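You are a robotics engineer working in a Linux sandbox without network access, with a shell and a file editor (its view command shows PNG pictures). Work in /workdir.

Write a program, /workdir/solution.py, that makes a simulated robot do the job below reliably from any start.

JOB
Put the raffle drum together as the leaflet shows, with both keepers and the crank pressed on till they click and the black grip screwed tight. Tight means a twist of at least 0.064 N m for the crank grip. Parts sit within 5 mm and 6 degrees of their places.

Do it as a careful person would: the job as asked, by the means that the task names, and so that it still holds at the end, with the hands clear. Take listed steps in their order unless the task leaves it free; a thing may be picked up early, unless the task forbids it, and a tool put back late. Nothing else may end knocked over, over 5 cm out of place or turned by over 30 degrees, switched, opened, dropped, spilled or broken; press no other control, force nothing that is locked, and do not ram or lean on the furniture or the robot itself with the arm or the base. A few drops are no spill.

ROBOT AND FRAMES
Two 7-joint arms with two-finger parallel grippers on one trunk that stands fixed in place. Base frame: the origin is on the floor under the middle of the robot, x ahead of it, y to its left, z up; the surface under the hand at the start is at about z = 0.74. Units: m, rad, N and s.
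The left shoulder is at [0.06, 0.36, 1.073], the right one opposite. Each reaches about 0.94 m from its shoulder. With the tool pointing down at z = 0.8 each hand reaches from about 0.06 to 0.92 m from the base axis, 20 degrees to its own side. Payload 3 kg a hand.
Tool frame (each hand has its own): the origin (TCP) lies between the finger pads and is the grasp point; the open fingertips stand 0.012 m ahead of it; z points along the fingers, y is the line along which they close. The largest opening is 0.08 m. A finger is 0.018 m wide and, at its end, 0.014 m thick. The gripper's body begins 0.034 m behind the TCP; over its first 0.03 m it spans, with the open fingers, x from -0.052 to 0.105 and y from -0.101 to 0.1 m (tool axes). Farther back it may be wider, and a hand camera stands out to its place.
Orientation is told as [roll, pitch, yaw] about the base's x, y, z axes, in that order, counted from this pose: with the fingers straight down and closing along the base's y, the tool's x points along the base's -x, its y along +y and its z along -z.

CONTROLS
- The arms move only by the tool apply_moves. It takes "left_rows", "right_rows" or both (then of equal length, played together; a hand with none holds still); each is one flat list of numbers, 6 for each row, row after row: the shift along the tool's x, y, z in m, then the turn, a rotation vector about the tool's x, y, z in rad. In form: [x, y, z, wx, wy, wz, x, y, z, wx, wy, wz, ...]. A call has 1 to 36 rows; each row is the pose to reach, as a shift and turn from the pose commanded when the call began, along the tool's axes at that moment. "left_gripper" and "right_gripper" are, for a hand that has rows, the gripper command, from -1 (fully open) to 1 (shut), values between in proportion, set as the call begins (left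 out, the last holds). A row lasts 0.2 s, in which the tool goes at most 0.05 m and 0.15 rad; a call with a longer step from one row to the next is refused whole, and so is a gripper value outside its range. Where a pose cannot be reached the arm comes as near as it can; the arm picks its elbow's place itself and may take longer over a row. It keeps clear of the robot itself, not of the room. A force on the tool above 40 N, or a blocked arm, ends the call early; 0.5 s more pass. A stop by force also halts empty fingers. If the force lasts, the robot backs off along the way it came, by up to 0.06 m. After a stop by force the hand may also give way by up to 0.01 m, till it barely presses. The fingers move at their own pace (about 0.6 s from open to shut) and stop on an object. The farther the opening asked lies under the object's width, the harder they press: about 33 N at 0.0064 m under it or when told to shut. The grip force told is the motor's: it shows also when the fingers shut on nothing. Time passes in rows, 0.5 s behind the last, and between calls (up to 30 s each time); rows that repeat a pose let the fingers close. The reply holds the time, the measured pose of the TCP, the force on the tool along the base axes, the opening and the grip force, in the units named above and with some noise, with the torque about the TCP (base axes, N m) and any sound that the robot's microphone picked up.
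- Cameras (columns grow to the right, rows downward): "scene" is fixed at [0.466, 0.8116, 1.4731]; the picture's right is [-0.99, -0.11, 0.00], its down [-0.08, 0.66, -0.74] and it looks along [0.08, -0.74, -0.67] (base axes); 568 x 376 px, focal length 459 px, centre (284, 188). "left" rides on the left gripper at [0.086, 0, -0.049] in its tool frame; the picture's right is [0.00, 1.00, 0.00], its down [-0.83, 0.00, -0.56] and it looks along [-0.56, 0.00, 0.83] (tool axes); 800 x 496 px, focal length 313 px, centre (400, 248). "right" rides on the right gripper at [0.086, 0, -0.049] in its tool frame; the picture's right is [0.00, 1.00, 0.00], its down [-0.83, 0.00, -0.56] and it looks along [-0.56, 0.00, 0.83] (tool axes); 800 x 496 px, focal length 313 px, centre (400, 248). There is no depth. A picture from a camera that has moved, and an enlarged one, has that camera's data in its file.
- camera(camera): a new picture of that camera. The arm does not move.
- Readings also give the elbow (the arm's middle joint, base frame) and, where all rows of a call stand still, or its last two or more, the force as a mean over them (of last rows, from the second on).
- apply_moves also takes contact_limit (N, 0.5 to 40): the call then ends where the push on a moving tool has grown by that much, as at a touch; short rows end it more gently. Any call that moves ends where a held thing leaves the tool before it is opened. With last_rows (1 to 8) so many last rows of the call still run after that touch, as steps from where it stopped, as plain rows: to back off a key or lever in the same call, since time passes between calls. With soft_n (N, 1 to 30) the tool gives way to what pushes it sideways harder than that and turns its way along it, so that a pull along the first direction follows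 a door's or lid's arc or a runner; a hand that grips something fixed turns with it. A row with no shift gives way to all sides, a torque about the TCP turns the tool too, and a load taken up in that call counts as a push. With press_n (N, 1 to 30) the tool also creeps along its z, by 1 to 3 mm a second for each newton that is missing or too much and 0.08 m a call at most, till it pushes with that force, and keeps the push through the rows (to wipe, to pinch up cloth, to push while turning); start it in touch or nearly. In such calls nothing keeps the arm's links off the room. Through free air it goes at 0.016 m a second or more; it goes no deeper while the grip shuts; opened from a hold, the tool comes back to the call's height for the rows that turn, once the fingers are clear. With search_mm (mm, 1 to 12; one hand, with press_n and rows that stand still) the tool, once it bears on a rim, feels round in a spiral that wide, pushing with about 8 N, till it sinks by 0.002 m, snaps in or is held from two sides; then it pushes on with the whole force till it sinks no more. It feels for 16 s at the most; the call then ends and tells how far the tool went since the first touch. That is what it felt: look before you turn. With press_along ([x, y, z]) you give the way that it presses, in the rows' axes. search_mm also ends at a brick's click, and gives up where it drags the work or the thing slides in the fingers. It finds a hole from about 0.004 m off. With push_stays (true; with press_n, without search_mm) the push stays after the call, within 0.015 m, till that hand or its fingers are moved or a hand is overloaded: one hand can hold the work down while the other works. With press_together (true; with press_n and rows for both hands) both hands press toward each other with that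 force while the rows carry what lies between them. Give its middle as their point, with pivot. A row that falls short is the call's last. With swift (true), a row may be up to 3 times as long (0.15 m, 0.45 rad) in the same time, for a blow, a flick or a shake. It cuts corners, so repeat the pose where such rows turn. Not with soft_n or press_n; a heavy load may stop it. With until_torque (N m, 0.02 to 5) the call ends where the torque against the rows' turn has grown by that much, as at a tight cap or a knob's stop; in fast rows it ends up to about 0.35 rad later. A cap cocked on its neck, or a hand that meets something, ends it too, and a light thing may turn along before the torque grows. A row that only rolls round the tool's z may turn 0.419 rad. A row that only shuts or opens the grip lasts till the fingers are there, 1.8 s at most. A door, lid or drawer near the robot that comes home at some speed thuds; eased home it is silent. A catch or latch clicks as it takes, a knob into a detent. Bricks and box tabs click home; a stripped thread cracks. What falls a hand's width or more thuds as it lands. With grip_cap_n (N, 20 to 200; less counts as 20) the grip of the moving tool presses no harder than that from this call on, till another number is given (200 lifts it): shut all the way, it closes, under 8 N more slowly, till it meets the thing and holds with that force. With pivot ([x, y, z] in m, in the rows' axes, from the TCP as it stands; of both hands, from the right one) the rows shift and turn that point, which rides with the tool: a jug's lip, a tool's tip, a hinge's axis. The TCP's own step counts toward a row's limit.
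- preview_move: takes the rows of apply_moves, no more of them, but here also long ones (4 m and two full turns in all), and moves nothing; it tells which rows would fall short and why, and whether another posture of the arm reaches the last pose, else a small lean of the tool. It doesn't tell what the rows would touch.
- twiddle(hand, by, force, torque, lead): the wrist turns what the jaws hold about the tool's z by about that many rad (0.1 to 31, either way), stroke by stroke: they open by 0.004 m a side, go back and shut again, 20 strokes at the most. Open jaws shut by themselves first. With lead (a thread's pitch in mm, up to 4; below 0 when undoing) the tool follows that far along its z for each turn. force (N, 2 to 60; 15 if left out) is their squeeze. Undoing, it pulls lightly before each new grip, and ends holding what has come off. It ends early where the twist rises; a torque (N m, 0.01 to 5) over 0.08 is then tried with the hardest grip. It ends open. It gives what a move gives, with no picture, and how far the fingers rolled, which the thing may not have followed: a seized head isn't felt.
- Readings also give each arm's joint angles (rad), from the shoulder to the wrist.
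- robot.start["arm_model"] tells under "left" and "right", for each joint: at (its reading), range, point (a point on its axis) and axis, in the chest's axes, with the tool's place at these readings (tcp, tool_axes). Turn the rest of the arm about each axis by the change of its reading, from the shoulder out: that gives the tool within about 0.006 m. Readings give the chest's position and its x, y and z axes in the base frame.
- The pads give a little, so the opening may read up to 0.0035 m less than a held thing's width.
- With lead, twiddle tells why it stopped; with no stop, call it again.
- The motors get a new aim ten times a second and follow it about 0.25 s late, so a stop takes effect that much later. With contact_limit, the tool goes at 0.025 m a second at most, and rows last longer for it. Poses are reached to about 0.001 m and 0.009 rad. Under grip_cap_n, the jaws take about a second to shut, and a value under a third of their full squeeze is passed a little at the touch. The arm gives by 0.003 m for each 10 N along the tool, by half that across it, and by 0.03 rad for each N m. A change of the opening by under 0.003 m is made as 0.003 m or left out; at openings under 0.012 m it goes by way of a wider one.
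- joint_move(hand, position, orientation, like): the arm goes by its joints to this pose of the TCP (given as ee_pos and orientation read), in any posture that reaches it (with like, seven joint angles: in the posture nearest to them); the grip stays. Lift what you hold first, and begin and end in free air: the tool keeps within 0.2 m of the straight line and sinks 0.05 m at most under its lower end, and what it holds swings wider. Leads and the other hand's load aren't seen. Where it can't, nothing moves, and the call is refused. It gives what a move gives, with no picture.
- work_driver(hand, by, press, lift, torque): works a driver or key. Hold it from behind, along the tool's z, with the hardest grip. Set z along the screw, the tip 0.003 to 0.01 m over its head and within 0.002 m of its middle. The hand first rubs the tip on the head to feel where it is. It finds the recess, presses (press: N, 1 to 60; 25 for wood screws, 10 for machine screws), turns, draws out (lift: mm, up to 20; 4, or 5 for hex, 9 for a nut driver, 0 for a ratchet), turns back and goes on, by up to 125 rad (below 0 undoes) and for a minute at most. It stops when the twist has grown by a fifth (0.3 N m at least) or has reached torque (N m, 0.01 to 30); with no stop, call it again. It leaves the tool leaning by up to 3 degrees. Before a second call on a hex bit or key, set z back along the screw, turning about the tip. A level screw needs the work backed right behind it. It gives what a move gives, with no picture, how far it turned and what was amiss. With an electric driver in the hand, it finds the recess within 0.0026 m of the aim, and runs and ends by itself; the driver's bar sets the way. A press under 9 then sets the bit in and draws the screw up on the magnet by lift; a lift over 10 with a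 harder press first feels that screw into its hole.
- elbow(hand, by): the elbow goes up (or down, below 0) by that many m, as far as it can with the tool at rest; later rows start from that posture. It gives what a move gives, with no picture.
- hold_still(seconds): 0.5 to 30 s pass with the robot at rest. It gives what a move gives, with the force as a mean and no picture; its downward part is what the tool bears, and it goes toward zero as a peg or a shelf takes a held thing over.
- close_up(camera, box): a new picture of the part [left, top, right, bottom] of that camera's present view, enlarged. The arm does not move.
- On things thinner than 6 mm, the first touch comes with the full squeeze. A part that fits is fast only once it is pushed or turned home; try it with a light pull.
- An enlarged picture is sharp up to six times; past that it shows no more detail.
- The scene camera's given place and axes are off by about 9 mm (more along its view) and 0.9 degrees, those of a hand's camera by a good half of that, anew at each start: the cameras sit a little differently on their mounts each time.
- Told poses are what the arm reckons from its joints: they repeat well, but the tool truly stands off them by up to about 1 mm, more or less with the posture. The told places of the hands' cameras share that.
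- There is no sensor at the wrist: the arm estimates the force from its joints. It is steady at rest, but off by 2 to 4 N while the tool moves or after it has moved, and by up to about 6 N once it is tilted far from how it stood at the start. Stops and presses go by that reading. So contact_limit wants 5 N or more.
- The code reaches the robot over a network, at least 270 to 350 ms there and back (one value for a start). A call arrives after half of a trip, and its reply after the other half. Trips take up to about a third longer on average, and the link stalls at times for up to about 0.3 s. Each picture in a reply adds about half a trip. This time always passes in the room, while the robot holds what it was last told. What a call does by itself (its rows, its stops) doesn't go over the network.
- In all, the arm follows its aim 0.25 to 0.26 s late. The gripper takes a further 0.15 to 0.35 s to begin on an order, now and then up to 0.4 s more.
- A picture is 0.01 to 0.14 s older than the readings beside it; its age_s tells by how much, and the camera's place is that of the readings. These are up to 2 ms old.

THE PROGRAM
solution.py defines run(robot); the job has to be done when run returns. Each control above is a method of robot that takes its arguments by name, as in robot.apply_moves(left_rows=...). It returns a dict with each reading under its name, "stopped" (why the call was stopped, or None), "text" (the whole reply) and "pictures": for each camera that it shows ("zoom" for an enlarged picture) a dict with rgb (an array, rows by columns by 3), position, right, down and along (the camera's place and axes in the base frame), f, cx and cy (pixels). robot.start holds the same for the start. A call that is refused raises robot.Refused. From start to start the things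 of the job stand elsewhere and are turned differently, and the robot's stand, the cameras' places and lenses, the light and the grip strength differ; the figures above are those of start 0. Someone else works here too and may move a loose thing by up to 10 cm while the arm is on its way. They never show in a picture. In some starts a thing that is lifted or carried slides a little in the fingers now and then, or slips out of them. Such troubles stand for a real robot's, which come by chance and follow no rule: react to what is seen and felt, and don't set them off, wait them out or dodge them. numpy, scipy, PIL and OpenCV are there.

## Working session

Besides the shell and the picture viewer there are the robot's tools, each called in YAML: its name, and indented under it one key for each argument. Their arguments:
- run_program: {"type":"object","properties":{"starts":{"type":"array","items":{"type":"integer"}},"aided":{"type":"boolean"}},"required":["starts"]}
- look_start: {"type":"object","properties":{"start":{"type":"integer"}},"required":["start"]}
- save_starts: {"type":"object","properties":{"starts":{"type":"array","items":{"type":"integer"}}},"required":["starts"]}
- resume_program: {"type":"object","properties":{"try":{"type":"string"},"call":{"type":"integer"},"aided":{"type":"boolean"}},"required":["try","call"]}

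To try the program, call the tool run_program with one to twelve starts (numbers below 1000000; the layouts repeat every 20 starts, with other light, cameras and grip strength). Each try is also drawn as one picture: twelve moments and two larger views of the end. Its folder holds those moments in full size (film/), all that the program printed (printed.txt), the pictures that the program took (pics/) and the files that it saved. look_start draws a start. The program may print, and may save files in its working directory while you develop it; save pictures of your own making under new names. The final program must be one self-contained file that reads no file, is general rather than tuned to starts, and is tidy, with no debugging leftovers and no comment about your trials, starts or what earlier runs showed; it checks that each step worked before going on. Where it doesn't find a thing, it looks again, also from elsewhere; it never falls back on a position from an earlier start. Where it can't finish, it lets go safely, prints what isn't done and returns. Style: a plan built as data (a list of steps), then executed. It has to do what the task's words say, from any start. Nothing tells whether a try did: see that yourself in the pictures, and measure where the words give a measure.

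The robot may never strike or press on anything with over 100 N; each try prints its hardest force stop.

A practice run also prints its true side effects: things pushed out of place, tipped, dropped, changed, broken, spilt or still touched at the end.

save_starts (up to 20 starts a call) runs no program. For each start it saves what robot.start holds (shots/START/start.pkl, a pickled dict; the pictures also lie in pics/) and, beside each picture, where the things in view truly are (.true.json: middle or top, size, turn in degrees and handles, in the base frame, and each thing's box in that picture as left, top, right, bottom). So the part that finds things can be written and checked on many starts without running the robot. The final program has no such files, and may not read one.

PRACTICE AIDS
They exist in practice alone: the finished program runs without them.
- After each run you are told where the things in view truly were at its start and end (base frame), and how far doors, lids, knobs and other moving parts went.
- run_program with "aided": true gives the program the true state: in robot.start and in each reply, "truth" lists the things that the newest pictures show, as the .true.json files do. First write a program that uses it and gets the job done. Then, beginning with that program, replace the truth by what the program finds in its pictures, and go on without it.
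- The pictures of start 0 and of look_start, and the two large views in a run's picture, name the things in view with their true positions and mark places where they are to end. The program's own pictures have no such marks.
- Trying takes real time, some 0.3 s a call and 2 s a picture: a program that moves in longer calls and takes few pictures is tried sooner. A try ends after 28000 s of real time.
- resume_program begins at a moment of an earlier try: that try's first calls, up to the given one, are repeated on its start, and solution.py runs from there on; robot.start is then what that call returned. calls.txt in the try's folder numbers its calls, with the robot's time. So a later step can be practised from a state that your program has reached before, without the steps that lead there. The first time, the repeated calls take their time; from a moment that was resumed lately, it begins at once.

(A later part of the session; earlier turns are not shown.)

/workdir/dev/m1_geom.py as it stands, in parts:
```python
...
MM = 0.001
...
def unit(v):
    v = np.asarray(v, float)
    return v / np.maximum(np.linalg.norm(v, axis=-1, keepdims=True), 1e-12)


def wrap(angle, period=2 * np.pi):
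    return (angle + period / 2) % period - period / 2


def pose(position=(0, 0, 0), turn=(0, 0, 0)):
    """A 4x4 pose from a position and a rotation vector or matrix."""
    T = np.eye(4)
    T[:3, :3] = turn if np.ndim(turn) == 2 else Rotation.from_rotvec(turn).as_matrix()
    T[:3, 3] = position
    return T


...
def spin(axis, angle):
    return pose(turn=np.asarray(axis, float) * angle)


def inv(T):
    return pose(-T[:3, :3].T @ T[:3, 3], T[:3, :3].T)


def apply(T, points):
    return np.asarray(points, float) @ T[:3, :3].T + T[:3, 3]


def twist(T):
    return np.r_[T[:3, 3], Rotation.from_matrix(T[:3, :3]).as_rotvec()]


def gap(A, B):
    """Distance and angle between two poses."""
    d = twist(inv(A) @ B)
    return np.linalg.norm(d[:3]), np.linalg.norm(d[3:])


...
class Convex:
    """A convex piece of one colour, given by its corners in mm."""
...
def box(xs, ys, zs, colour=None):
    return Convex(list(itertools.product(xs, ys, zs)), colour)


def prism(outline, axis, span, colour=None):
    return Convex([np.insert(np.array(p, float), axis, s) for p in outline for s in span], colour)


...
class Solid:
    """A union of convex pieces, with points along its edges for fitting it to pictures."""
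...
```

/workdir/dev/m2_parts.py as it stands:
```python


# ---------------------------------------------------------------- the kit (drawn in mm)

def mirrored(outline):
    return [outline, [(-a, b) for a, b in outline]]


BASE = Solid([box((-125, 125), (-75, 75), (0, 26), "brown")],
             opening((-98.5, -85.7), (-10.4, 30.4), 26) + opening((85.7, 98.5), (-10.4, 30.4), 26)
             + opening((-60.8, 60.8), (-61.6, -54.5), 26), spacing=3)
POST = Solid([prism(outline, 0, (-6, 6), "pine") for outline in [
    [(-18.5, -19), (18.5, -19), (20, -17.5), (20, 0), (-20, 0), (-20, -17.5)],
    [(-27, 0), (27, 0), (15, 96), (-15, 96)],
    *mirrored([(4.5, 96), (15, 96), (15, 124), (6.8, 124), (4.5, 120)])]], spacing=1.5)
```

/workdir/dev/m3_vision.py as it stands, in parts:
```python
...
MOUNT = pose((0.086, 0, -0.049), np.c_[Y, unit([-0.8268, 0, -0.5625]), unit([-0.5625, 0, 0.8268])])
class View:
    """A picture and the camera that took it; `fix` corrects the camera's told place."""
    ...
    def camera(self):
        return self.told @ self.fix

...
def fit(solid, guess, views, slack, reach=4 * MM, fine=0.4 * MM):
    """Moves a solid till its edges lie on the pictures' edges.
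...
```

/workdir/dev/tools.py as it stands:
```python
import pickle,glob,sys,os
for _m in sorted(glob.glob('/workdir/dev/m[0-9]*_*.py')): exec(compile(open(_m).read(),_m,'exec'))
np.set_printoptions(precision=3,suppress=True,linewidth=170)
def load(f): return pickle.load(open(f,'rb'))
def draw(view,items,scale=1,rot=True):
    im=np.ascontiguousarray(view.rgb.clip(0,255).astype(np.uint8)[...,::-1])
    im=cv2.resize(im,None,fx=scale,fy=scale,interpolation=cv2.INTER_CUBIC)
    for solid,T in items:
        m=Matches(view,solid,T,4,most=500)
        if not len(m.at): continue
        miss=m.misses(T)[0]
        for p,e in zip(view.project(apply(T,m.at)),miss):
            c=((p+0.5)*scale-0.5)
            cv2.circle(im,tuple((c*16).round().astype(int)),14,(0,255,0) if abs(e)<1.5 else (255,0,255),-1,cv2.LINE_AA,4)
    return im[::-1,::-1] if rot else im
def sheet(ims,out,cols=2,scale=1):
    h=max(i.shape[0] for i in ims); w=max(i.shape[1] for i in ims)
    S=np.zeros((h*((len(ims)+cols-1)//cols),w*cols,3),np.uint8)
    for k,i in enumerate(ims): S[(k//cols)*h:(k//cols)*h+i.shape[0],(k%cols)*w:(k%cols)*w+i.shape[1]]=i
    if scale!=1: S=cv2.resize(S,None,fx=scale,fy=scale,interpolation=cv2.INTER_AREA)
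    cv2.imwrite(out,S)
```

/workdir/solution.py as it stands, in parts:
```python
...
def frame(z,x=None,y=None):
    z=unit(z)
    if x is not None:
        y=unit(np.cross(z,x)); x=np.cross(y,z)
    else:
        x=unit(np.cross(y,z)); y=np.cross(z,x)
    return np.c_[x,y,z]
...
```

```bash
cd /workdir
cat >> dev/m2_parts.py <<'E'


def pad_outline(side):
    corners = np.array([
        (-7.62, 7.92, -7.21), (-8.41, -0.01, -6.63), (-8.23, -0.16, -0.29), (-8.23, 1.4, 1.99),
        (-8.45, -0.08, 4.41), (-8.15, -0.03, 7.99), (-5.72, -0.15, 10.24), (-2.65, 0.11, 11.21),
        (0.84, 0.75, 10.19), (2.92, -0.26, 10.57), (6.31, -0.09, 10.53), (6.85, 10.36, 10.22),
        (9.18, 9.31, 7.17), (9.28, 9.26, -7.03), (9.56, 7.9, -7.21)])
    corners = (corners + (0, 40, 0)) * (1, side, 1) * MM
    return [(a, b, X, X) for a, b in zip(corners, np.roll(corners, -1, 0))]


OPEN_PADS = Solid([], pad_outline(1) + pad_outline(-1), spacing=0.4)
FINGER = Solid([box((-9, 9), (0, 14.5), (-7, 11.5)),
                prism([(7.5, -7), (16, -7), (26.5, -23), (26.5, -35), (11, -35)], 0, (-10.5, 10.5))], spacing=9)
PALM = Solid([
    Convex([(x * sx, y * sy, z) for x, y, z in [(20, 101, -34), (32, 104, -100)]
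            for sx in (-1, 1) for sy in (-1, 1)]),
    box((-53, -27), (-19, 19), (-88, -50)),
    prism([(112, -73), (96, -49), (70, -64), (87, -90)], 1, (-21, 21)),
    prism([(80, -70), (85, -85), (30, -105), (30, -90)], 1, (-8, 8))], spacing=50)
E
cat > dev/m4_arm.py <<'E'


# ---------------------------------------------------------------- the arms

def turns(axis, angles):
    """Rotation matrices about the y (1) or z (2) axis."""
    c, s = np.cos(angles), np.sin(angles)
    R = np.zeros(np.shape(angles) + (3, 3))
    i, j = (axis + 1) % 3, (axis + 2) % 3
    R[..., axis, axis] = 1
    R[..., i, i] = R[..., j, j] = c
    R[..., i, j], R[..., j, i] = -s, s
    return R


class Kinematics:
    """An arm whose joints turn about z, y, z, y, z, y, z when it stands straight up."""

    AXES = (2, 1, 2, 1, 2, 1, 2)

    def __init__(self, model, chest):
        points, axes = np.array(model["point"] + [model["tcp"]]), unit(model["axis"])
        for i, angle in enumerate(model["at"]):
            R = Rotation.from_rotvec(-angle * axes[i]).as_matrix()
            points[i + 1:] = (points[i + 1:] - points[i]) @ R.T + points[i]
            axes[i + 1:] = axes[i + 1:] @ R.T
        self.signs = np.sign(axes[range(7), self.AXES])
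        self.shoulder = points[0] + chest
        self.upper, self.fore, self.hand = (np.diff(points[[0, 3, 5, 7]], axis=0)) * (1, 0, 1)
        self.low, self.high = np.array(model["range"]).T

    def links(self, q):
        """The poses of upper arm, forearm, wrist and tool."""
        R = list(itertools.accumulate([turns(a, v) for a, v in zip(self.AXES, q * self.signs)], np.matmul))
        elbow = self.shoulder + R[2] @ self.upper
        wrist = elbow + R[3] @ self.fore
        return pose(elbow, R[3]), pose(wrist, R[4]), pose(wrist + R[5] @ self.hand, R[6])

    def tool(self, q):
        return self.links(q)[2]

    def balls(self, q):
        """Centres and radii of balls that enclose the arm behind the gripper."""
        elbow, wrist, tool = self.links(q)
        balls = [(elbow, (0, 0.035, 0), 0.075), (elbow, (0, -0.035, 0), 0.075)]
        balls += [(wrist, (0, 0, z), 0.062) for z in (-0.3, -0.22, 0)]
        balls += [(wrist, (0, side * y, z), r) for side in (-1, 1)
                  for y, z, r in ((0.075, 0, 0.055), (0.08, -0.07, 0.04), (0.06, -0.14, 0.04))]
        balls += [(tool, (0, 0, z), 0.052) for z in (-0.13, -0.17, -0.21, -0.24)]
        balls += [(tool, (0.045, side * 0.045, -0.125), 0.03) for side in (-1, 1)]
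        return np.array([apply(T, c) for T, c, _ in balls]), np.array([r for _, _, r in balls])

    def leeway(self, q):
        """How far (rad) postures are from the joints' ends and from the stretched arm."""
        return np.minimum(np.minimum(q - self.low, self.high - q).min(-1), (q[..., 3] - 0.55) * 0.7)

    def postures(self, T, leeway=0.05):
        """Joint angles that put the tool at T, sampled over the last joint's range."""
        q7 = np.tile(np.arange(self.low[6], self.high[6], 0.02) * self.signs[6], 2)
        branch = np.repeat([1, -1], len(q7) // 2)
        R6 = T[:3, :3] @ turns(2, -q7)
        reach = T[:3, 3] - R6 @ self.hand - self.shoulder
        l1, l2 = np.linalg.norm(self.upper), np.linalg.norm(self.fore)
        with np.errstate(invalid="ignore"):
            bend = np.arccos((np.sum(reach ** 2, 1) - l1 ** 2 - l2 ** 2) / (2 * l1 * l2))
            q4 = bend + np.arctan2(*self.upper[::2]) - np.arctan2(*self.fore[::2])
            a = turns(1, -q4) @ self.upper + self.fore
            b = np.einsum("nji,nj->ni", R6, reach)
            q6 = branch * np.arccos(a[:, 2] / np.hypot(b[:, 0], b[:, 2])) - np.arctan2(b[:, 0], b[:, 2])
        c = np.einsum("nij,nj->ni", turns(1, q6), b)
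        q5 = np.arctan2(a[:, 1], a[:, 0]) - np.arctan2(c[:, 1], c[:, 0])
        R3 = R6 @ turns(1, -q6) @ turns(2, -q5) @ turns(1, -q4)
        q = np.vstack([np.c_[np.arctan2(s * R3[:, 1, 2], s * R3[:, 0, 2]), s * np.arccos(R3[:, 2, 2].clip(-1, 1)),
                             np.arctan2(s * R3[:, 2, 1], -s * R3[:, 2, 0]), q4, q5, q6, q7] for s in (1, -1)])
        q = q[~np.isnan(q).any(1)] * self.signs
        middle = (self.low + self.high) / 2
        q = wrap(q - middle) + middle
        return q[self.leeway(q) > leeway]

    def strain(self, q):
        """A cost that favours postures with the elbow up and the joints far from their ends."""
        return 0.25 / (self.leeway(q) + 0.05) + 0.6 * q[..., 2] ** 2 + 0.3 * q[..., 0] ** 2
E
cat >> dev/m3_vision.py <<'E'


def locate_camera(pictures, fix, reach):
    """Corrects a hand camera's place on its mount from the outlines of the open pads."""
    views = [View(p, fix) for p in pictures]
    for view in views:
        view.told = MOUNT
    shifts = itertools.product((-1, 0, 1), repeat=3) if reach > 3 * MM else [(0, 0, 0)]
    best = max((fit(OPEN_PADS, pose(MOUNT[:3, :3] @ (np.array(s) * (1, 1, 2) * reach)), views,
                    [0.01] * 6, reach, 0.2 * MM) for s in shifts), key=lambda f: f.score)
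    return inv(MOUNT) @ inv(best.T) @ MOUNT @ fix, best.score
E
cat > dev/t1.py <<'E'
exec(open('/workdir/dev/tools.py').read())
import time
fx=load('/workdir/dev/fix005.pk')
for s in range(20):
    d=load(f'/workdir/shots/{s}/start.pkl')
    o=[]
    for h in ('left','right'):
        t=time.time(); fix,sc=locate_camera([d['pictures'][h]],np.eye(4),4*MM)
        o+=[(twist(fix)*1000).round(0),round(sc,2),round(time.time()-t,1)]
        if (s,h) in fx: o.append((twist(MOUNT@fix@inv(fx[s,h])@inv(MOUNT))*1000).round(1))
    if s<4 or min(o[1],o[4])<0.9: print(s,*o)
for h in ('left','right'):
    K=Kinematics(d['arm_model'][h],d['chest position']); q=np.array(d[h+'_joint angles']); T=K.tool(q); print(T[:3,3],d[h+'_ee_pos'])
    t=time.time(); Q=K.postures(T); print(len(Q),time.time()-t,np.abs(Q-q).max(1).min(),max(sum(gap(K.tool(x),T)) for x in Q))
E
python3 dev/t1.py
```

```text
0 [ 4.  2. 11.  2.  3. -0.] 0.99 0.5 [ 0.1 -0.  -0.   0.3 -6.1 -0.3] [ -1.  -3. -11.   1.  -0.   5.] 0.99 0.5 [-0.  -0.1 -0.  -2.8 -2.9 -4.4]
1 [ 2.  0.  2.  3. -4. -5.] 0.99 0.5 [ 0.1 -0.1 -0.  -1.7 -3.4 -3.2] [-1.  3. -4.  0. -2. -4.] 0.99 0.5 [ 0.1 -0.  -0.  -0.9  0.5 -1.3]
2 [-4.  3. -2.  2. -5. -7.] 1.0 0.5 [-0.  -0.  -0.  -0.7 -1.1 -0.9] [  1.   2. -12.  -2.   2.   3.] 1.0 0.4 [ 0.   0.  -0.   1.5  4.2  2.5]
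3 [-5. -4.  1.  2. -6. -5.] 0.98 0.4 [-0.  -0.1  0.  -2.1 -2.8 -3.3] [ 3.  7.  2. -1.  5.  9.] 0.99 0.5 [ 0.1  0.  -0.   1.4  3.6  0.7]
6 [ -5.   5.  -0.   3. -16. -32.] 0.6 0.4 [ 4.  2. -2.  1.  3.  2.] 1.0 0.4
[0.502 0.186 1.067] [0.5027, 0.1863, 1.067]
175 0.0030333995819091797 0.009498076009183398 2.1228106748309193e-15
[ 0.59  -0.293  1.089] [0.5903, -0.2929, 1.0891]
168 0.0006475448608398438 0.14691439137951365 4.158614181802779e-15
```

```bash
cd /workdir; cat > dev/build.sh <<'E'
#!/bin/bash
cd /workdir; cat dev/m[0-9]*_*.py "$@" > solution.py; python3 -m py_compile solution.py
E
chmod +x dev/build.sh; cat > dev/x_lib.py <<'E'

import pickle
np.set_printoptions(precision=2,suppress=True,linewidth=170)
def log(*a):
    with open('log.txt','a') as f: print(*a,file=f)
DOWN=pose(turn=np.diag([-1.,1,-1]))
class XH:
    def __init__(s,rig,name):
        s.rig=rig; s.r=rig.r; s.n=name; s.k=Kinematics(s.r.start.get('arm_model',ARM)[name],s.r.start['chest position']); s.fix=np.eye(4)
    def get(s,k): return s.rig.last[s.n+'_'+k]
    @property
    def T(s): return pose(s.get('ee_pos'),Rotation.from_euler('xyz',s.get('orientation')).as_matrix())@DOWN
    @property
    def q(s): return np.array(s.get('joint angles'))
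    def note(s,tag,r,T=None):
        s.rig.last=r
        extra=[l for l in r['text'].split('\n') if not l.startswith(('left_','right_','chest','clock')) and 'joints allow' not in l]
        log(r['clock'],s.n,tag,'' if T is None else twist(inv(T)@s.T)*1000,'F',s.get('ft_force'),'w',s.get('width'),r['stopped'] or '',extra or '')
        return r
    def line(s,T,step=0.04,hold=0,**kw):
        d=twist(inv(s.T)@T); n=int(max(1,np.ceil(np.linalg.norm(d[:3])/step),np.ceil(np.linalg.norm(d[3:])/0.14)))
        rows=np.concatenate([d*min(i+1,n)/n for i in range(n+hold)]).tolist()
        return s.note('line',s.r.apply_moves(**{s.n+'_rows':rows},**kw),T)
    def still(s,n=1,**kw):
        T=s.T
        return s.note('still '+str(kw),s.r.apply_moves(**{s.n+'_rows':[0.]*6*n},**kw),T)
    def jaws(s,w,**kw):
        return s.still(1,**{s.n+'_gripper':1-w/0.04},**kw)
    def go(s,T):
        Q=s.k.postures(T); q=Q[np.argmin(s.k.strain(Q)+0.1*np.abs(Q-s.q).sum(1))]
        r=s.r.joint_move(hand=s.n,position=T[:3,3].tolist(),orientation=Rotation.from_matrix((T@DOWN)[:3,:3]).as_euler('xyz').tolist(),like=q.tolist())
        s.note('go',r,T)
        if np.abs(s.q-q).max()>0.05: log('   posture',q,s.q)
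    def pic(s,target=None,zoom=1):
        if zoom==1: return s.r.camera(camera=s.n)['pictures'][s.n]
        q=apply(inv(s.T@MOUNT@s.fix),target); w,h=400/zoom,248/zoom
        u=np.clip(400+313.4*q[0]/q[2],w,800-w); v=np.clip(248+313.4*q[1]/q[2],h,496-h)
        return s.r.close_up(camera=s.n,box=[float(x) for x in (u-w,v-h,u+w,v+h)])['pictures']['zoom']
    def view(s,name=None,target=None,zoom=1):
        p=dict(s.pic(target,zoom)); p['fix']=s.fix; p['width']=s.get('width')
        if name: pickle.dump(p,open(name+'.pkl','wb')); cv2.imwrite(name+'.png',p['rgb'][...,::-1])
        v=View(p,s.fix); w=s.get('width')/2
        v.screens=[(FINGER,v.tool@spin(Z,a)@pose((0,w,0))) for a in (0,np.pi)]
        return v
    def cal(s):
        s.fix,a=locate_camera([s.pic()],np.eye(4),4*MM)
        s.fix,b=locate_camera([s.pic(apply(s.T,(0,y,0.002)),5) for y in (-0.045,0.045)],s.fix,1*MM)
        log('cal',s.n,a,b,repr(twist(s.fix).round(5).tolist()))
class XR:
    def __init__(s,r):
        s.r=r; s.last=r.start; s.L=XH(s,'left'); s.R=XH(s,'right')
    def truth(s,n,k=None):
        t=[t for t in s.last['truth'] if t['name']==n]
        return t if k is None else t[k]
    def tlog(s,n): log('  truth',[(t['centre'],t['yaw'],t['tilt'],t['foot_top_z']) for t in s.truth(n)])
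    def flat(s,n,k=0):
        t=s.truth(n,k); return pose([*t['centre'][:2],t['foot_top_z'][0]],Z*t['yaw']*DEG)
def up(T,d): return pose((0,0,d))@T
ARM=None
E
python3 - <<'E' >> dev/x_lib.py
import pickle
print('ARM=',pickle.load(open('/workdir/shots/0/start.pkl','rb'))['arm_model'])
E
cat > dev/x1.py <<'E'
def run(robot):
    g=XR(robot); L,R=g.L,g.R; L.cal(); R.cal()
    B=g.flat('raffle base'); posts=g.truth('forked post')
    L.go(pose((0.4,0.3,1.05))@DOWN)
    for k,t in enumerate(posts):
        u=np.array([np.cos(t['yaw']*DEG),np.sin(t['yaw']*DEG),0])
        P=frame(t['centre']-u*0.0525,u,Z)
        G=frame((-0.0065*-1,0,0.035),-X,-Z)
        R.go(up(P@G,0.12))
        f=fit(POST,P,[R.view(f'p{k}a',apply(P,POST.centre),1.5)],[.001,.01,.01,.1,.01,.01]); log('post',twist(inv(P)@f.T)*1000,f.score); P=f.T
        R.jaws(0.062); R.line(P@G); R.jaws(0); R.line(up(P@G,0.15))
        f=fit(POST,R.T@inv(G),[R.view(f'p{k}b')],[.003,.0005,.003,.01,.05,.01]); log('inhand',twist(G@inv(R.T)@f.T)*1000,f.score); G=inv(f.T)@R.T
        H=frame((0.48,0.0,0.90),Z,-Y)
        R.go(H@G); g.tlog('forked post')
        G2=frame((0,0,0.114),-Z,-X)
        L.go(up(H@G2,0.06)); L.jaws(0.05)
        f=fit(POST,H,[L.view(f'p{k}c')],[.003,.003,.003,.03,.03,.03]); log('seen by L',twist(inv(H)@f.T)*1000,f.score); H=f.T
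        L.line(H@G2); L.jaws(0); R.jaws(0.07); R.line(R.T@pose((0,0,-0.08)))
        R.go(pose((0.45,-0.3,1.0))@DOWN)
        S=B@pose((-0.092+0.184*k,0.010,0.026))
        L.go(up(S@G2,0.04))
        v=L.view(f'p{k}d'); f=fit(POST,v.tool@inv(G2),[v],[.003,.0005,.003,.01,.05,.01]); log('inhand L',twist(G2@inv(v.tool)@f.T)*1000,f.score); G2=inv(f.T)@v.tool
        v.screens.append((POST,f.T)); f=fit(BASE,B,[v],[.003,.003,.001,.003,.003,.03]); log('base',twist(inv(B)@f.T)*1000,f.score); B=f.T
        S=L.T@inv(v.tool)@B@pose((-0.092+0.184*k,0.010,0.026))
        off=pose((0.0015*k,0,0))
        L.line(up(S@off@G2,0.021)); L.view(f'p{k}e',S[:3,3],4)
        if k==0:
            L.line(up(S@G2,-0.002),step=0.002,contact_limit=6)
        else:
            L.still(5,press_n=12,search_mm=3)
        log('depth',twist(inv(S@G2)@L.T)*1000)
        L.still(10,press_n=20); log('depth',twist(inv(S@G2)@L.T)*1000)
        L.view(f'p{k}f',S[:3,3],4); g.tlog('forked post'); g.tlog('raffle base')
        if k==1:
            L.line(up(L.T,0.006),step=0.001,hold=3); g.tlog('forked post'); g.tlog('raffle base'); L.still(10,press_n=20)
        L.jaws(0.05); L.line(up(L.T,0.06)); g.tlog('forked post')
        L.go(pose((0.4,0.3,1.05))@DOWN)
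E
dev/build.sh dev/x_lib.py dev/x1.py
```

```text
(no output)
```

run_program:
  starts: [1]
  aided: true

```text
start 1: the program crashed; ended at 17 s after 15 calls; force stops 0; side effects: raffle post1 is still touched; picture: runs/006_start1/film.png
truly, at the start (base frame, m): raffle base middle [0.518, 0.022, 0.753], turned -90.0 degrees; forked post middle [0.576, -0.153, 0.746], turned 2.0 degrees; forked post middle [0.675, -0.262, 0.746], turned 6.0 degrees; ticket drum middle [0.546, 0.296, 0.795], turned 177.0 degrees; raffle sign middle [0.364, -0.052, 0.768], turned -78.0 degrees; brass keeper middle [0.388, 0.351, 0.748], turned -74.0 degrees; brass keeper middle [0.405, 0.166, 0.748], turned 127.0 degrees; drum crank middle [0.371, 0.095, 0.75], turned 144.0 degrees; crank grip middle [0.534, -0.241, 0.752], turned -127.0 degrees; sign rest middle [0.364, -0.052, 0.747], turned -78.0 degrees; leaflet middle [0.841, 0.03, 0.873], turned -94.0 degrees
truly, at the end (base frame, m): raffle base middle [0.518, 0.022, 0.753], turned -90.0 degrees; forked post middle [0.506, -0.156, 0.895], turned 97.0 degrees; forked post middle [0.675, -0.262, 0.746], turned 6.0 degrees; ticket drum middle [0.546, 0.296, 0.795], turned 177.0 degrees; raffle sign middle [0.364, -0.052, 0.768], turned -78.0 degrees; brass keeper middle [0.388, 0.351, 0.748], turned -74.0 degrees; brass keeper middle [0.405, 0.166, 0.748], turned 127.0 degrees; drum crank middle [0.371, 0.095, 0.75], turned 144.0 degrees; crank grip middle [0.53, -0.238, 0.752], turned 165.0 degrees; sign rest middle [0.364, -0.052, 0.747], turned -78.0 degrees; leaflet middle [0.841, 0.03, 0.873], turned -94.0 degrees; number card middle [0.406, 0.501, 0.754], turned -92.0 degrees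; number card middle [0.488, 0.501, 0.754], turned -89.0 degrees; card rest middle [0.529, 0.535, 0.746], turned -90.0 degrees; number card middle [0.488, 0.569, 0.754], turned -88.0 degrees; heading card middle [0.595, 0.535, 0.754], turned -89.0 degrees
Traceback (most recent call last):
  File "solution.py", line 497, in run
    R.go(H@G); g.tlog('forked post')
    ~~~~^^^^^
  File "solution.py", line 454, in go
    r=s.r.joint_move(hand=s.n,position=T[:3,3].tolist(),orientation=Rotation.from_matrix((T@DOWN)[:3,:3]).as_euler('xyz').tolist(),like=q.tolist())
Refused: it found no way there; nothing moved
```

```bash
cd /workdir; cat runs/006*/log.txt | cut -c1-330
```

```text
cal left 0.988479262672811 0.9792626728110599 [0.00269, 0.00041, 0.00234, 0.00572, -0.00696, -0.00414]
cal right 0.9930875576036866 0.9907834101382489 [-0.00132, 0.00273, -0.00432, -0.00018, -0.00095, -0.00472]
6.2 left go [-0.2 -0.2 -0.5  0.   0.   3. ] F [-0.6, -0.7, -0.2] w 0.0799  
8.4 right go [ 0.3   0.32  0.5   1.   -3.    2.91] F [0.1, -2.5, 1.5] w 0.0799  
post [-0.42 -0.4   1.4   2.18 -8.46 -0.82] 0.8448275862068966
10.6 right still {'right_gripper': -0.55} [ 0.   -0.1   0.    0.98 -0.01 -6.  ] F [0.3, -2.3, 1.5] w 0.0619  
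12.2 right line [-0.32 -0.43 -1.22 -2.87  0.54  7.09] F [-1.3, -3.8, 5.0] w 0.0614  
14.2 right still {'right_gripper': 1.0} [ 0.79  0.22  0.41  0.02  0.   -2.  ] F [-0.4, -0.6, 1.7] w 0.0293  
15.9 right line [ 0.05 -0.02  0.18  1.21  1.54 -2.92] F [0.4, -1.1, 0.2] w 0.0293  
inhand [ -2.92   0.51   0.86   3.17 -21.43   0.15] 0.23381294964028776
```

View /workdir/runs/006_start1/film.png

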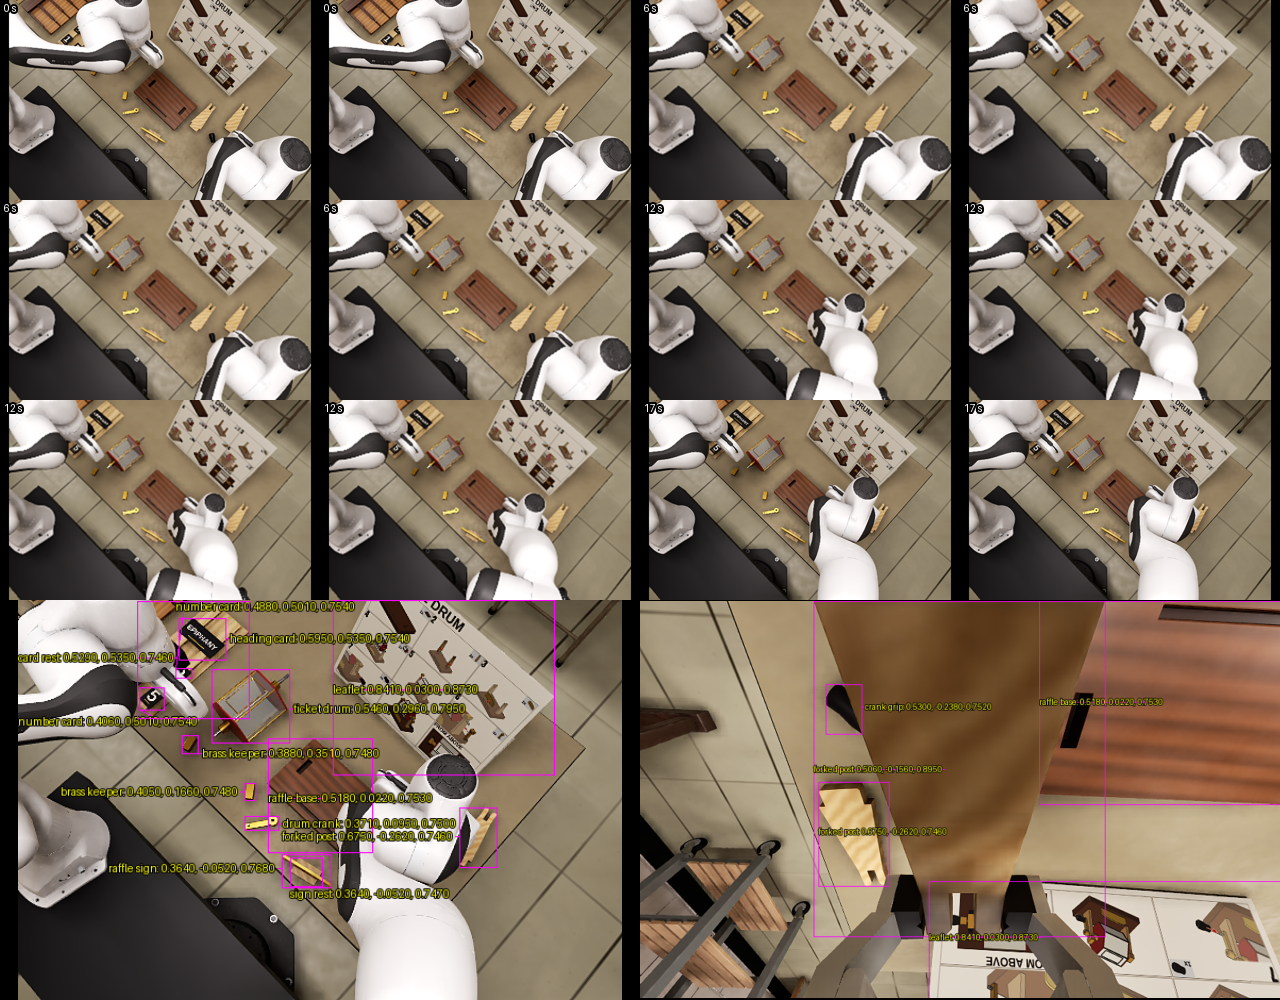

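```bash
cd /workdir; cat > dev/t2.py <<'E'
exec(open('/workdir/dev/tools.py').read())
d=load('/workdir/shots/0/start.pkl')
K=Kinematics(d['arm_model']['right'],d['chest position'])
G=frame((0.0065,0,0.035),-X,-Z)
for G in [frame((0.0065,0,0.035),-X,-Z),frame((0.0065,0,0.035),-X,Z)]:
  for az in (0,30,60,90,120):
    for p in [(0.48,0,0.9),(0.55,0.0,1.0)]:
        H=frame(p,Z,-np.array([np.cos(az*DEG),np.sin(az*DEG),0])); Q=K.postures(H@G)
        if len(Q): q=Q[K.strain(Q).argmin()]; print(az,p,len(Q),q,K.leeway(q).round(2),K.links(q)[0][:3,3],K.links(q)[1][:3,3])
E
python3 dev/t2.py
```

```text
0 (0.48, 0, 0.9) 72 [ 0.926  0.318  0.089  2.46  -2.108  1.402 -3.468] 0.18 [ 0.161 -0.214  1.348] [ 0.267 -0.028  1.018]
0 (0.55, 0.0, 1.0) 334 [-0.952 -1.192  1.579  2.235 -1.904  0.236 -3.108] 0.54 [-0.043 -0.073  1.189] [0.337 0.003 1.123]
30 (0.48, 0, 0.9) 158 [-0.925  1.608  1.214  2.598  2.753  1.186  1.732] 0.11 [ 0.311 -0.565  1.033] [ 0.339 -0.182  0.949]
60 (0.48, 0, 0.9) 105 [ 0.176  0.254  0.352  2.581  2.583  1.251 -3.048] 0.28 [ 0.207 -0.305  1.359] [ 0.366 -0.181  1.023]
60 (0.55, 0.0, 1.0) 145 [ 0.328  0.096  0.164  2.419  2.484  1.04  -2.788] 0.38 [ 0.161 -0.311  1.38 ] [ 0.417 -0.17   1.118]
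90 (0.48, 0, 0.9) 172 [ 0.354  0.364  0.008  2.38   1.905  1.431 -2.768] 0.66 [ 0.238 -0.294  1.339] [ 0.448 -0.213  1.017]
90 (0.55, 0.0, 1.0) 169 [ 0.254  0.258  0.073  2.221  1.819  1.359 -2.508] 0.82 [ 0.214 -0.314  1.358] [ 0.498 -0.213  1.106]
120 (0.48, 0, 0.9) 137 [ 0.13   0.577  0.191  2.027  1.318  1.605 -2.588] 1.01 [ 0.296 -0.313  1.294] [ 0.547 -0.208  1.01 ]
120 (0.55, 0.0, 1.0) 129 [ 0.103  0.528  0.185  1.824  1.322  1.693 -2.348] 0.89 [ 0.287 -0.321  1.305] [ 0.602 -0.216  1.097]
0 (0.48, 0, 0.9) 100 [ 0.614  0.341  0.397  2.47  -2.157  1.481 -0.368] 0.57 [ 0.187 -0.232  1.345] [ 0.267 -0.032  1.017]
0 (0.55, 0.0, 1.0) 385 [ 0.509  0.155  0.351  2.369 -2.204  1.211 -0.528] 0.66 [ 0.156 -0.274  1.373] [ 0.337 -0.044  1.111]
30 (0.48, 0, 0.9) 156 [-0.924  1.606  1.214  2.598  2.754  1.187 -1.408] 0.11 [ 0.312 -0.565  1.033] [ 0.339 -0.182  0.949]
60 (0.48, 0, 0.9) 173 [0.167 0.254 0.36  2.581 2.582 1.25  0.092] 0.28 [ 0.207 -0.306  1.359] [ 0.366 -0.181  1.023]
60 (0.55, 0.0, 1.0) 212 [0.304 0.096 0.188 2.419 2.484 1.039 0.352] 0.38 [ 0.162 -0.312  1.38 ] [ 0.417 -0.17   1.118]
90 (0.48, 0, 0.9) 170 [0.336 0.364 0.026 2.379 1.902 1.426 0.372] 0.66 [ 0.239 -0.296  1.339] [ 0.448 -0.213  1.017]
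90 (0.55, 0.0, 1.0) 169 [0.219 0.259 0.109 2.221 1.814 1.352 0.632] 0.82 [ 0.215 -0.316  1.358] [ 0.498 -0.213  1.106]
120 (0.48, 0, 0.9) 139 [0.146 0.576 0.173 2.026 1.324 1.613 0.552] 1.01 [ 0.296 -0.311  1.294] [ 0.547 -0.208  1.01 ]
120 (0.55, 0.0, 1.0) 129 [0.121 0.526 0.164 1.824 1.33  1.7   0.792] 0.89 [ 0.286 -0.319  1.305] [ 0.603 -0.216  1.097]
```

```bash
cd /workdir; python3 - <<'E'
s=open('/workdir/dev/x1.py').read()
a=s.index("        u=np.array"); b=s.index("        f=fit(POST,R.T@inv(G)")
s=s[:a]+'''        u=np.array([np.cos(t['yaw']*DEG),np.sin(t['yaw']*DEG),0])
        while True:
            c=np.array(g.truth('forked post',k)['centre'])
            P=frame(c-u*0.0525,u,Z)
            G=frame((0.0075,0,0.035),-X,-Z)
            R.go(up(P@G,0.12))
            f=fit(POST,P,[R.view(f'p{k}a',apply(P,POST.centre),1.5)],[.001,.01,.01,.1,.01,.01]); log('post',twist(inv(P)@f.T)*1000,f.score); P=f.T
            R.jaws(0.062)
            for h in (0.09,0.06,0.03,0): R.line(up(P@G,h)); g.tlog('forked post')
            if np.linalg.norm(c-g.truth('forked post',k)['centre'])<0.003: break
            R.line(up(P@G,0.12))
        R.jaws(0); R.line(up(P@G,0.15))
'''+s[b:]
s=s.replace("(0.48,0.0,0.90)","(0.48,0.0,0.94)")
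open('/workdir/dev/x1.py','w').write(s)
E
dev/build.sh dev/x_lib.py dev/x1.py
```

```text
(no output)
```

run_program:
  starts: [1]
  aided: true

```text
start 1: the program crashed; ended at 20 s after 18 calls; force stops 0; side effects: raffle post1 is still touched; picture: runs/007_start1/film.png
truly, at the start (base frame, m): raffle base middle [0.518, 0.022, 0.753], turned -90.0 degrees; forked post middle [0.576, -0.153, 0.746], turned 2.0 degrees; forked post middle [0.675, -0.262, 0.746], turned 6.0 degrees; ticket drum middle [0.546, 0.296, 0.795], turned 177.0 degrees; raffle sign middle [0.364, -0.052, 0.768], turned -78.0 degrees; brass keeper middle [0.388, 0.351, 0.748], turned -74.0 degrees; brass keeper middle [0.405, 0.166, 0.748], turned 127.0 degrees; drum crank middle [0.371, 0.095, 0.75], turned 144.0 degrees; crank grip middle [0.534, -0.241, 0.752], turned -127.0 degrees; sign rest middle [0.364, -0.052, 0.747], turned -78.0 degrees; leaflet middle [0.841, 0.03, 0.873], turned -94.0 degrees
truly, at the end (base frame, m): raffle base middle [0.518, 0.022, 0.753], turned -90.0 degrees; forked post middle [0.576, -0.152, 0.895], turned -150.0 degrees; forked post middle [0.675, -0.262, 0.746], turned 6.0 degrees; ticket drum middle [0.546, 0.296, 0.795], turned 177.0 degrees; raffle sign middle [0.364, -0.052, 0.768], turned -78.0 degrees; brass keeper middle [0.388, 0.351, 0.748], turned -74.0 degrees; brass keeper middle [0.405, 0.166, 0.748], turned 127.0 degrees; drum crank middle [0.371, 0.095, 0.75], turned 144.0 degrees; crank grip middle [0.53, -0.238, 0.752], turned 165.0 degrees; sign rest middle [0.364, -0.052, 0.747], turned -78.0 degrees; leaflet middle [0.841, 0.03, 0.873], turned -94.0 degrees; number card middle [0.406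, 0.501, 0.754], turned -92.0 degrees; number card middle [0.488, 0.501, 0.754], turned -89.0 degrees; card rest middle [0.529, 0.535, 0.746], turned -90.0 degrees; number card middle [0.488, 0.569, 0.754], turned -88.0 degrees; heading card middle [0.595, 0.535, 0.754], turned -89.0 degrees
Traceback (most recent call last):
  File "solution.py", line 503, in run
    R.go(H@G); g.tlog('forked post')
    ~~~~^^^^^
  File "solution.py", line 454, in go
    r=s.r.joint_move(hand=s.n,position=T[:3,3].tolist(),orientation=Rotation.from_matrix((T@DOWN)[:3,:3]).as_euler('xyz').tolist(),like=q.tolist())
Refused: it found no way there; nothing moved
```

```bash
cd /workdir; cat runs/007*/log.txt | cut -c1-400 | sed 's/  */ /g'
```

```text
cal left 0.988479262672811 0.9792626728110599 [0.00269, 0.00041, 0.00234, 0.00568, -0.00697, -0.00413]
cal right 0.9930875576036866 0.9907834101382489 [-0.00131, 0.00273, -0.00432, -0.00015, -0.00101, -0.00469]
6.2 left go [ 0. 0.1 -0.5 -2. 1. 3. ] F [-1.0, -0.7, -0.1] w 0.0799 
8.3 right go [-0.02 0.81 -0. 4. -2. 0.91] F [-0.1, -3.0, 1.3] w 0.0799 
post [-0.46 -0.34 1.48 2.62 -8.29 -0.47] 0.8448275862068966
10.4 right still {'right_gripper': -0.55} [-0.29 -0.31 0.3 -4. 6. 0.99] F [0.3, -2.6, 1.6] w 0.0619 
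11.4 right line [-0.13 -0.78 -0.96 -0.44 -6.29 -4.47] F [0.7, -1.0, 2.0] w 0.0619 
 truth [([0.576, -0.153, 0.746], 2.0, 90, [0.74, 0.752]), ([0.675, -0.262, 0.746], 6.0, 90, [0.74, 0.752])]
12.6 right line [1.02 0.27 0.45 4.5 0.72 4.53] F [1.6, -0.6, 2.4] w 0.0619 
 truth [([0.576, -0.153, 0.746], 2.0, 90, [0.74, 0.752]), ([0.675, -0.262, 0.746], 6.0, 90, [0.74, 0.752])]
13.6 right line [-1.09 0.69 0.24 -2.41 5.71 -4.47] F [-0.1, -1.3, 0.7] w 0.0619 
 truth [([0.576, -0.153, 0.746], 2.0, 90, [0.74, 0.752]), ([0.675, -0.262, 0.746], 6.0, 90, [0.74, 0.752])]
14.7 right line [ 0.07 -0.67 -0.85 -2.48 -8.29 4.52] F [0.1, -0.7, 1.4] w 0.0619 
 truth [([0.576, -0.153, 0.746], 2.0, 90, [0.74, 0.752]), ([0.675, -0.262, 0.746], 6.0, 90, [0.74, 0.752])]
16.7 right still {'right_gripper': 1.0} [ 0.5 -0.08 0.4 -0. 2. 0. ] F [0.2, -0.7, 1.2] w 0.0461 
18.4 right line [-0.78 0.4 0.24 1.57 -1.3 -4.47] F [0.1, -0.3, -0.3] w 0.0461 
inhand [ 0.81 0.34 -2.51 6.33 4.97 -1.04] 0.9383561643835616
```

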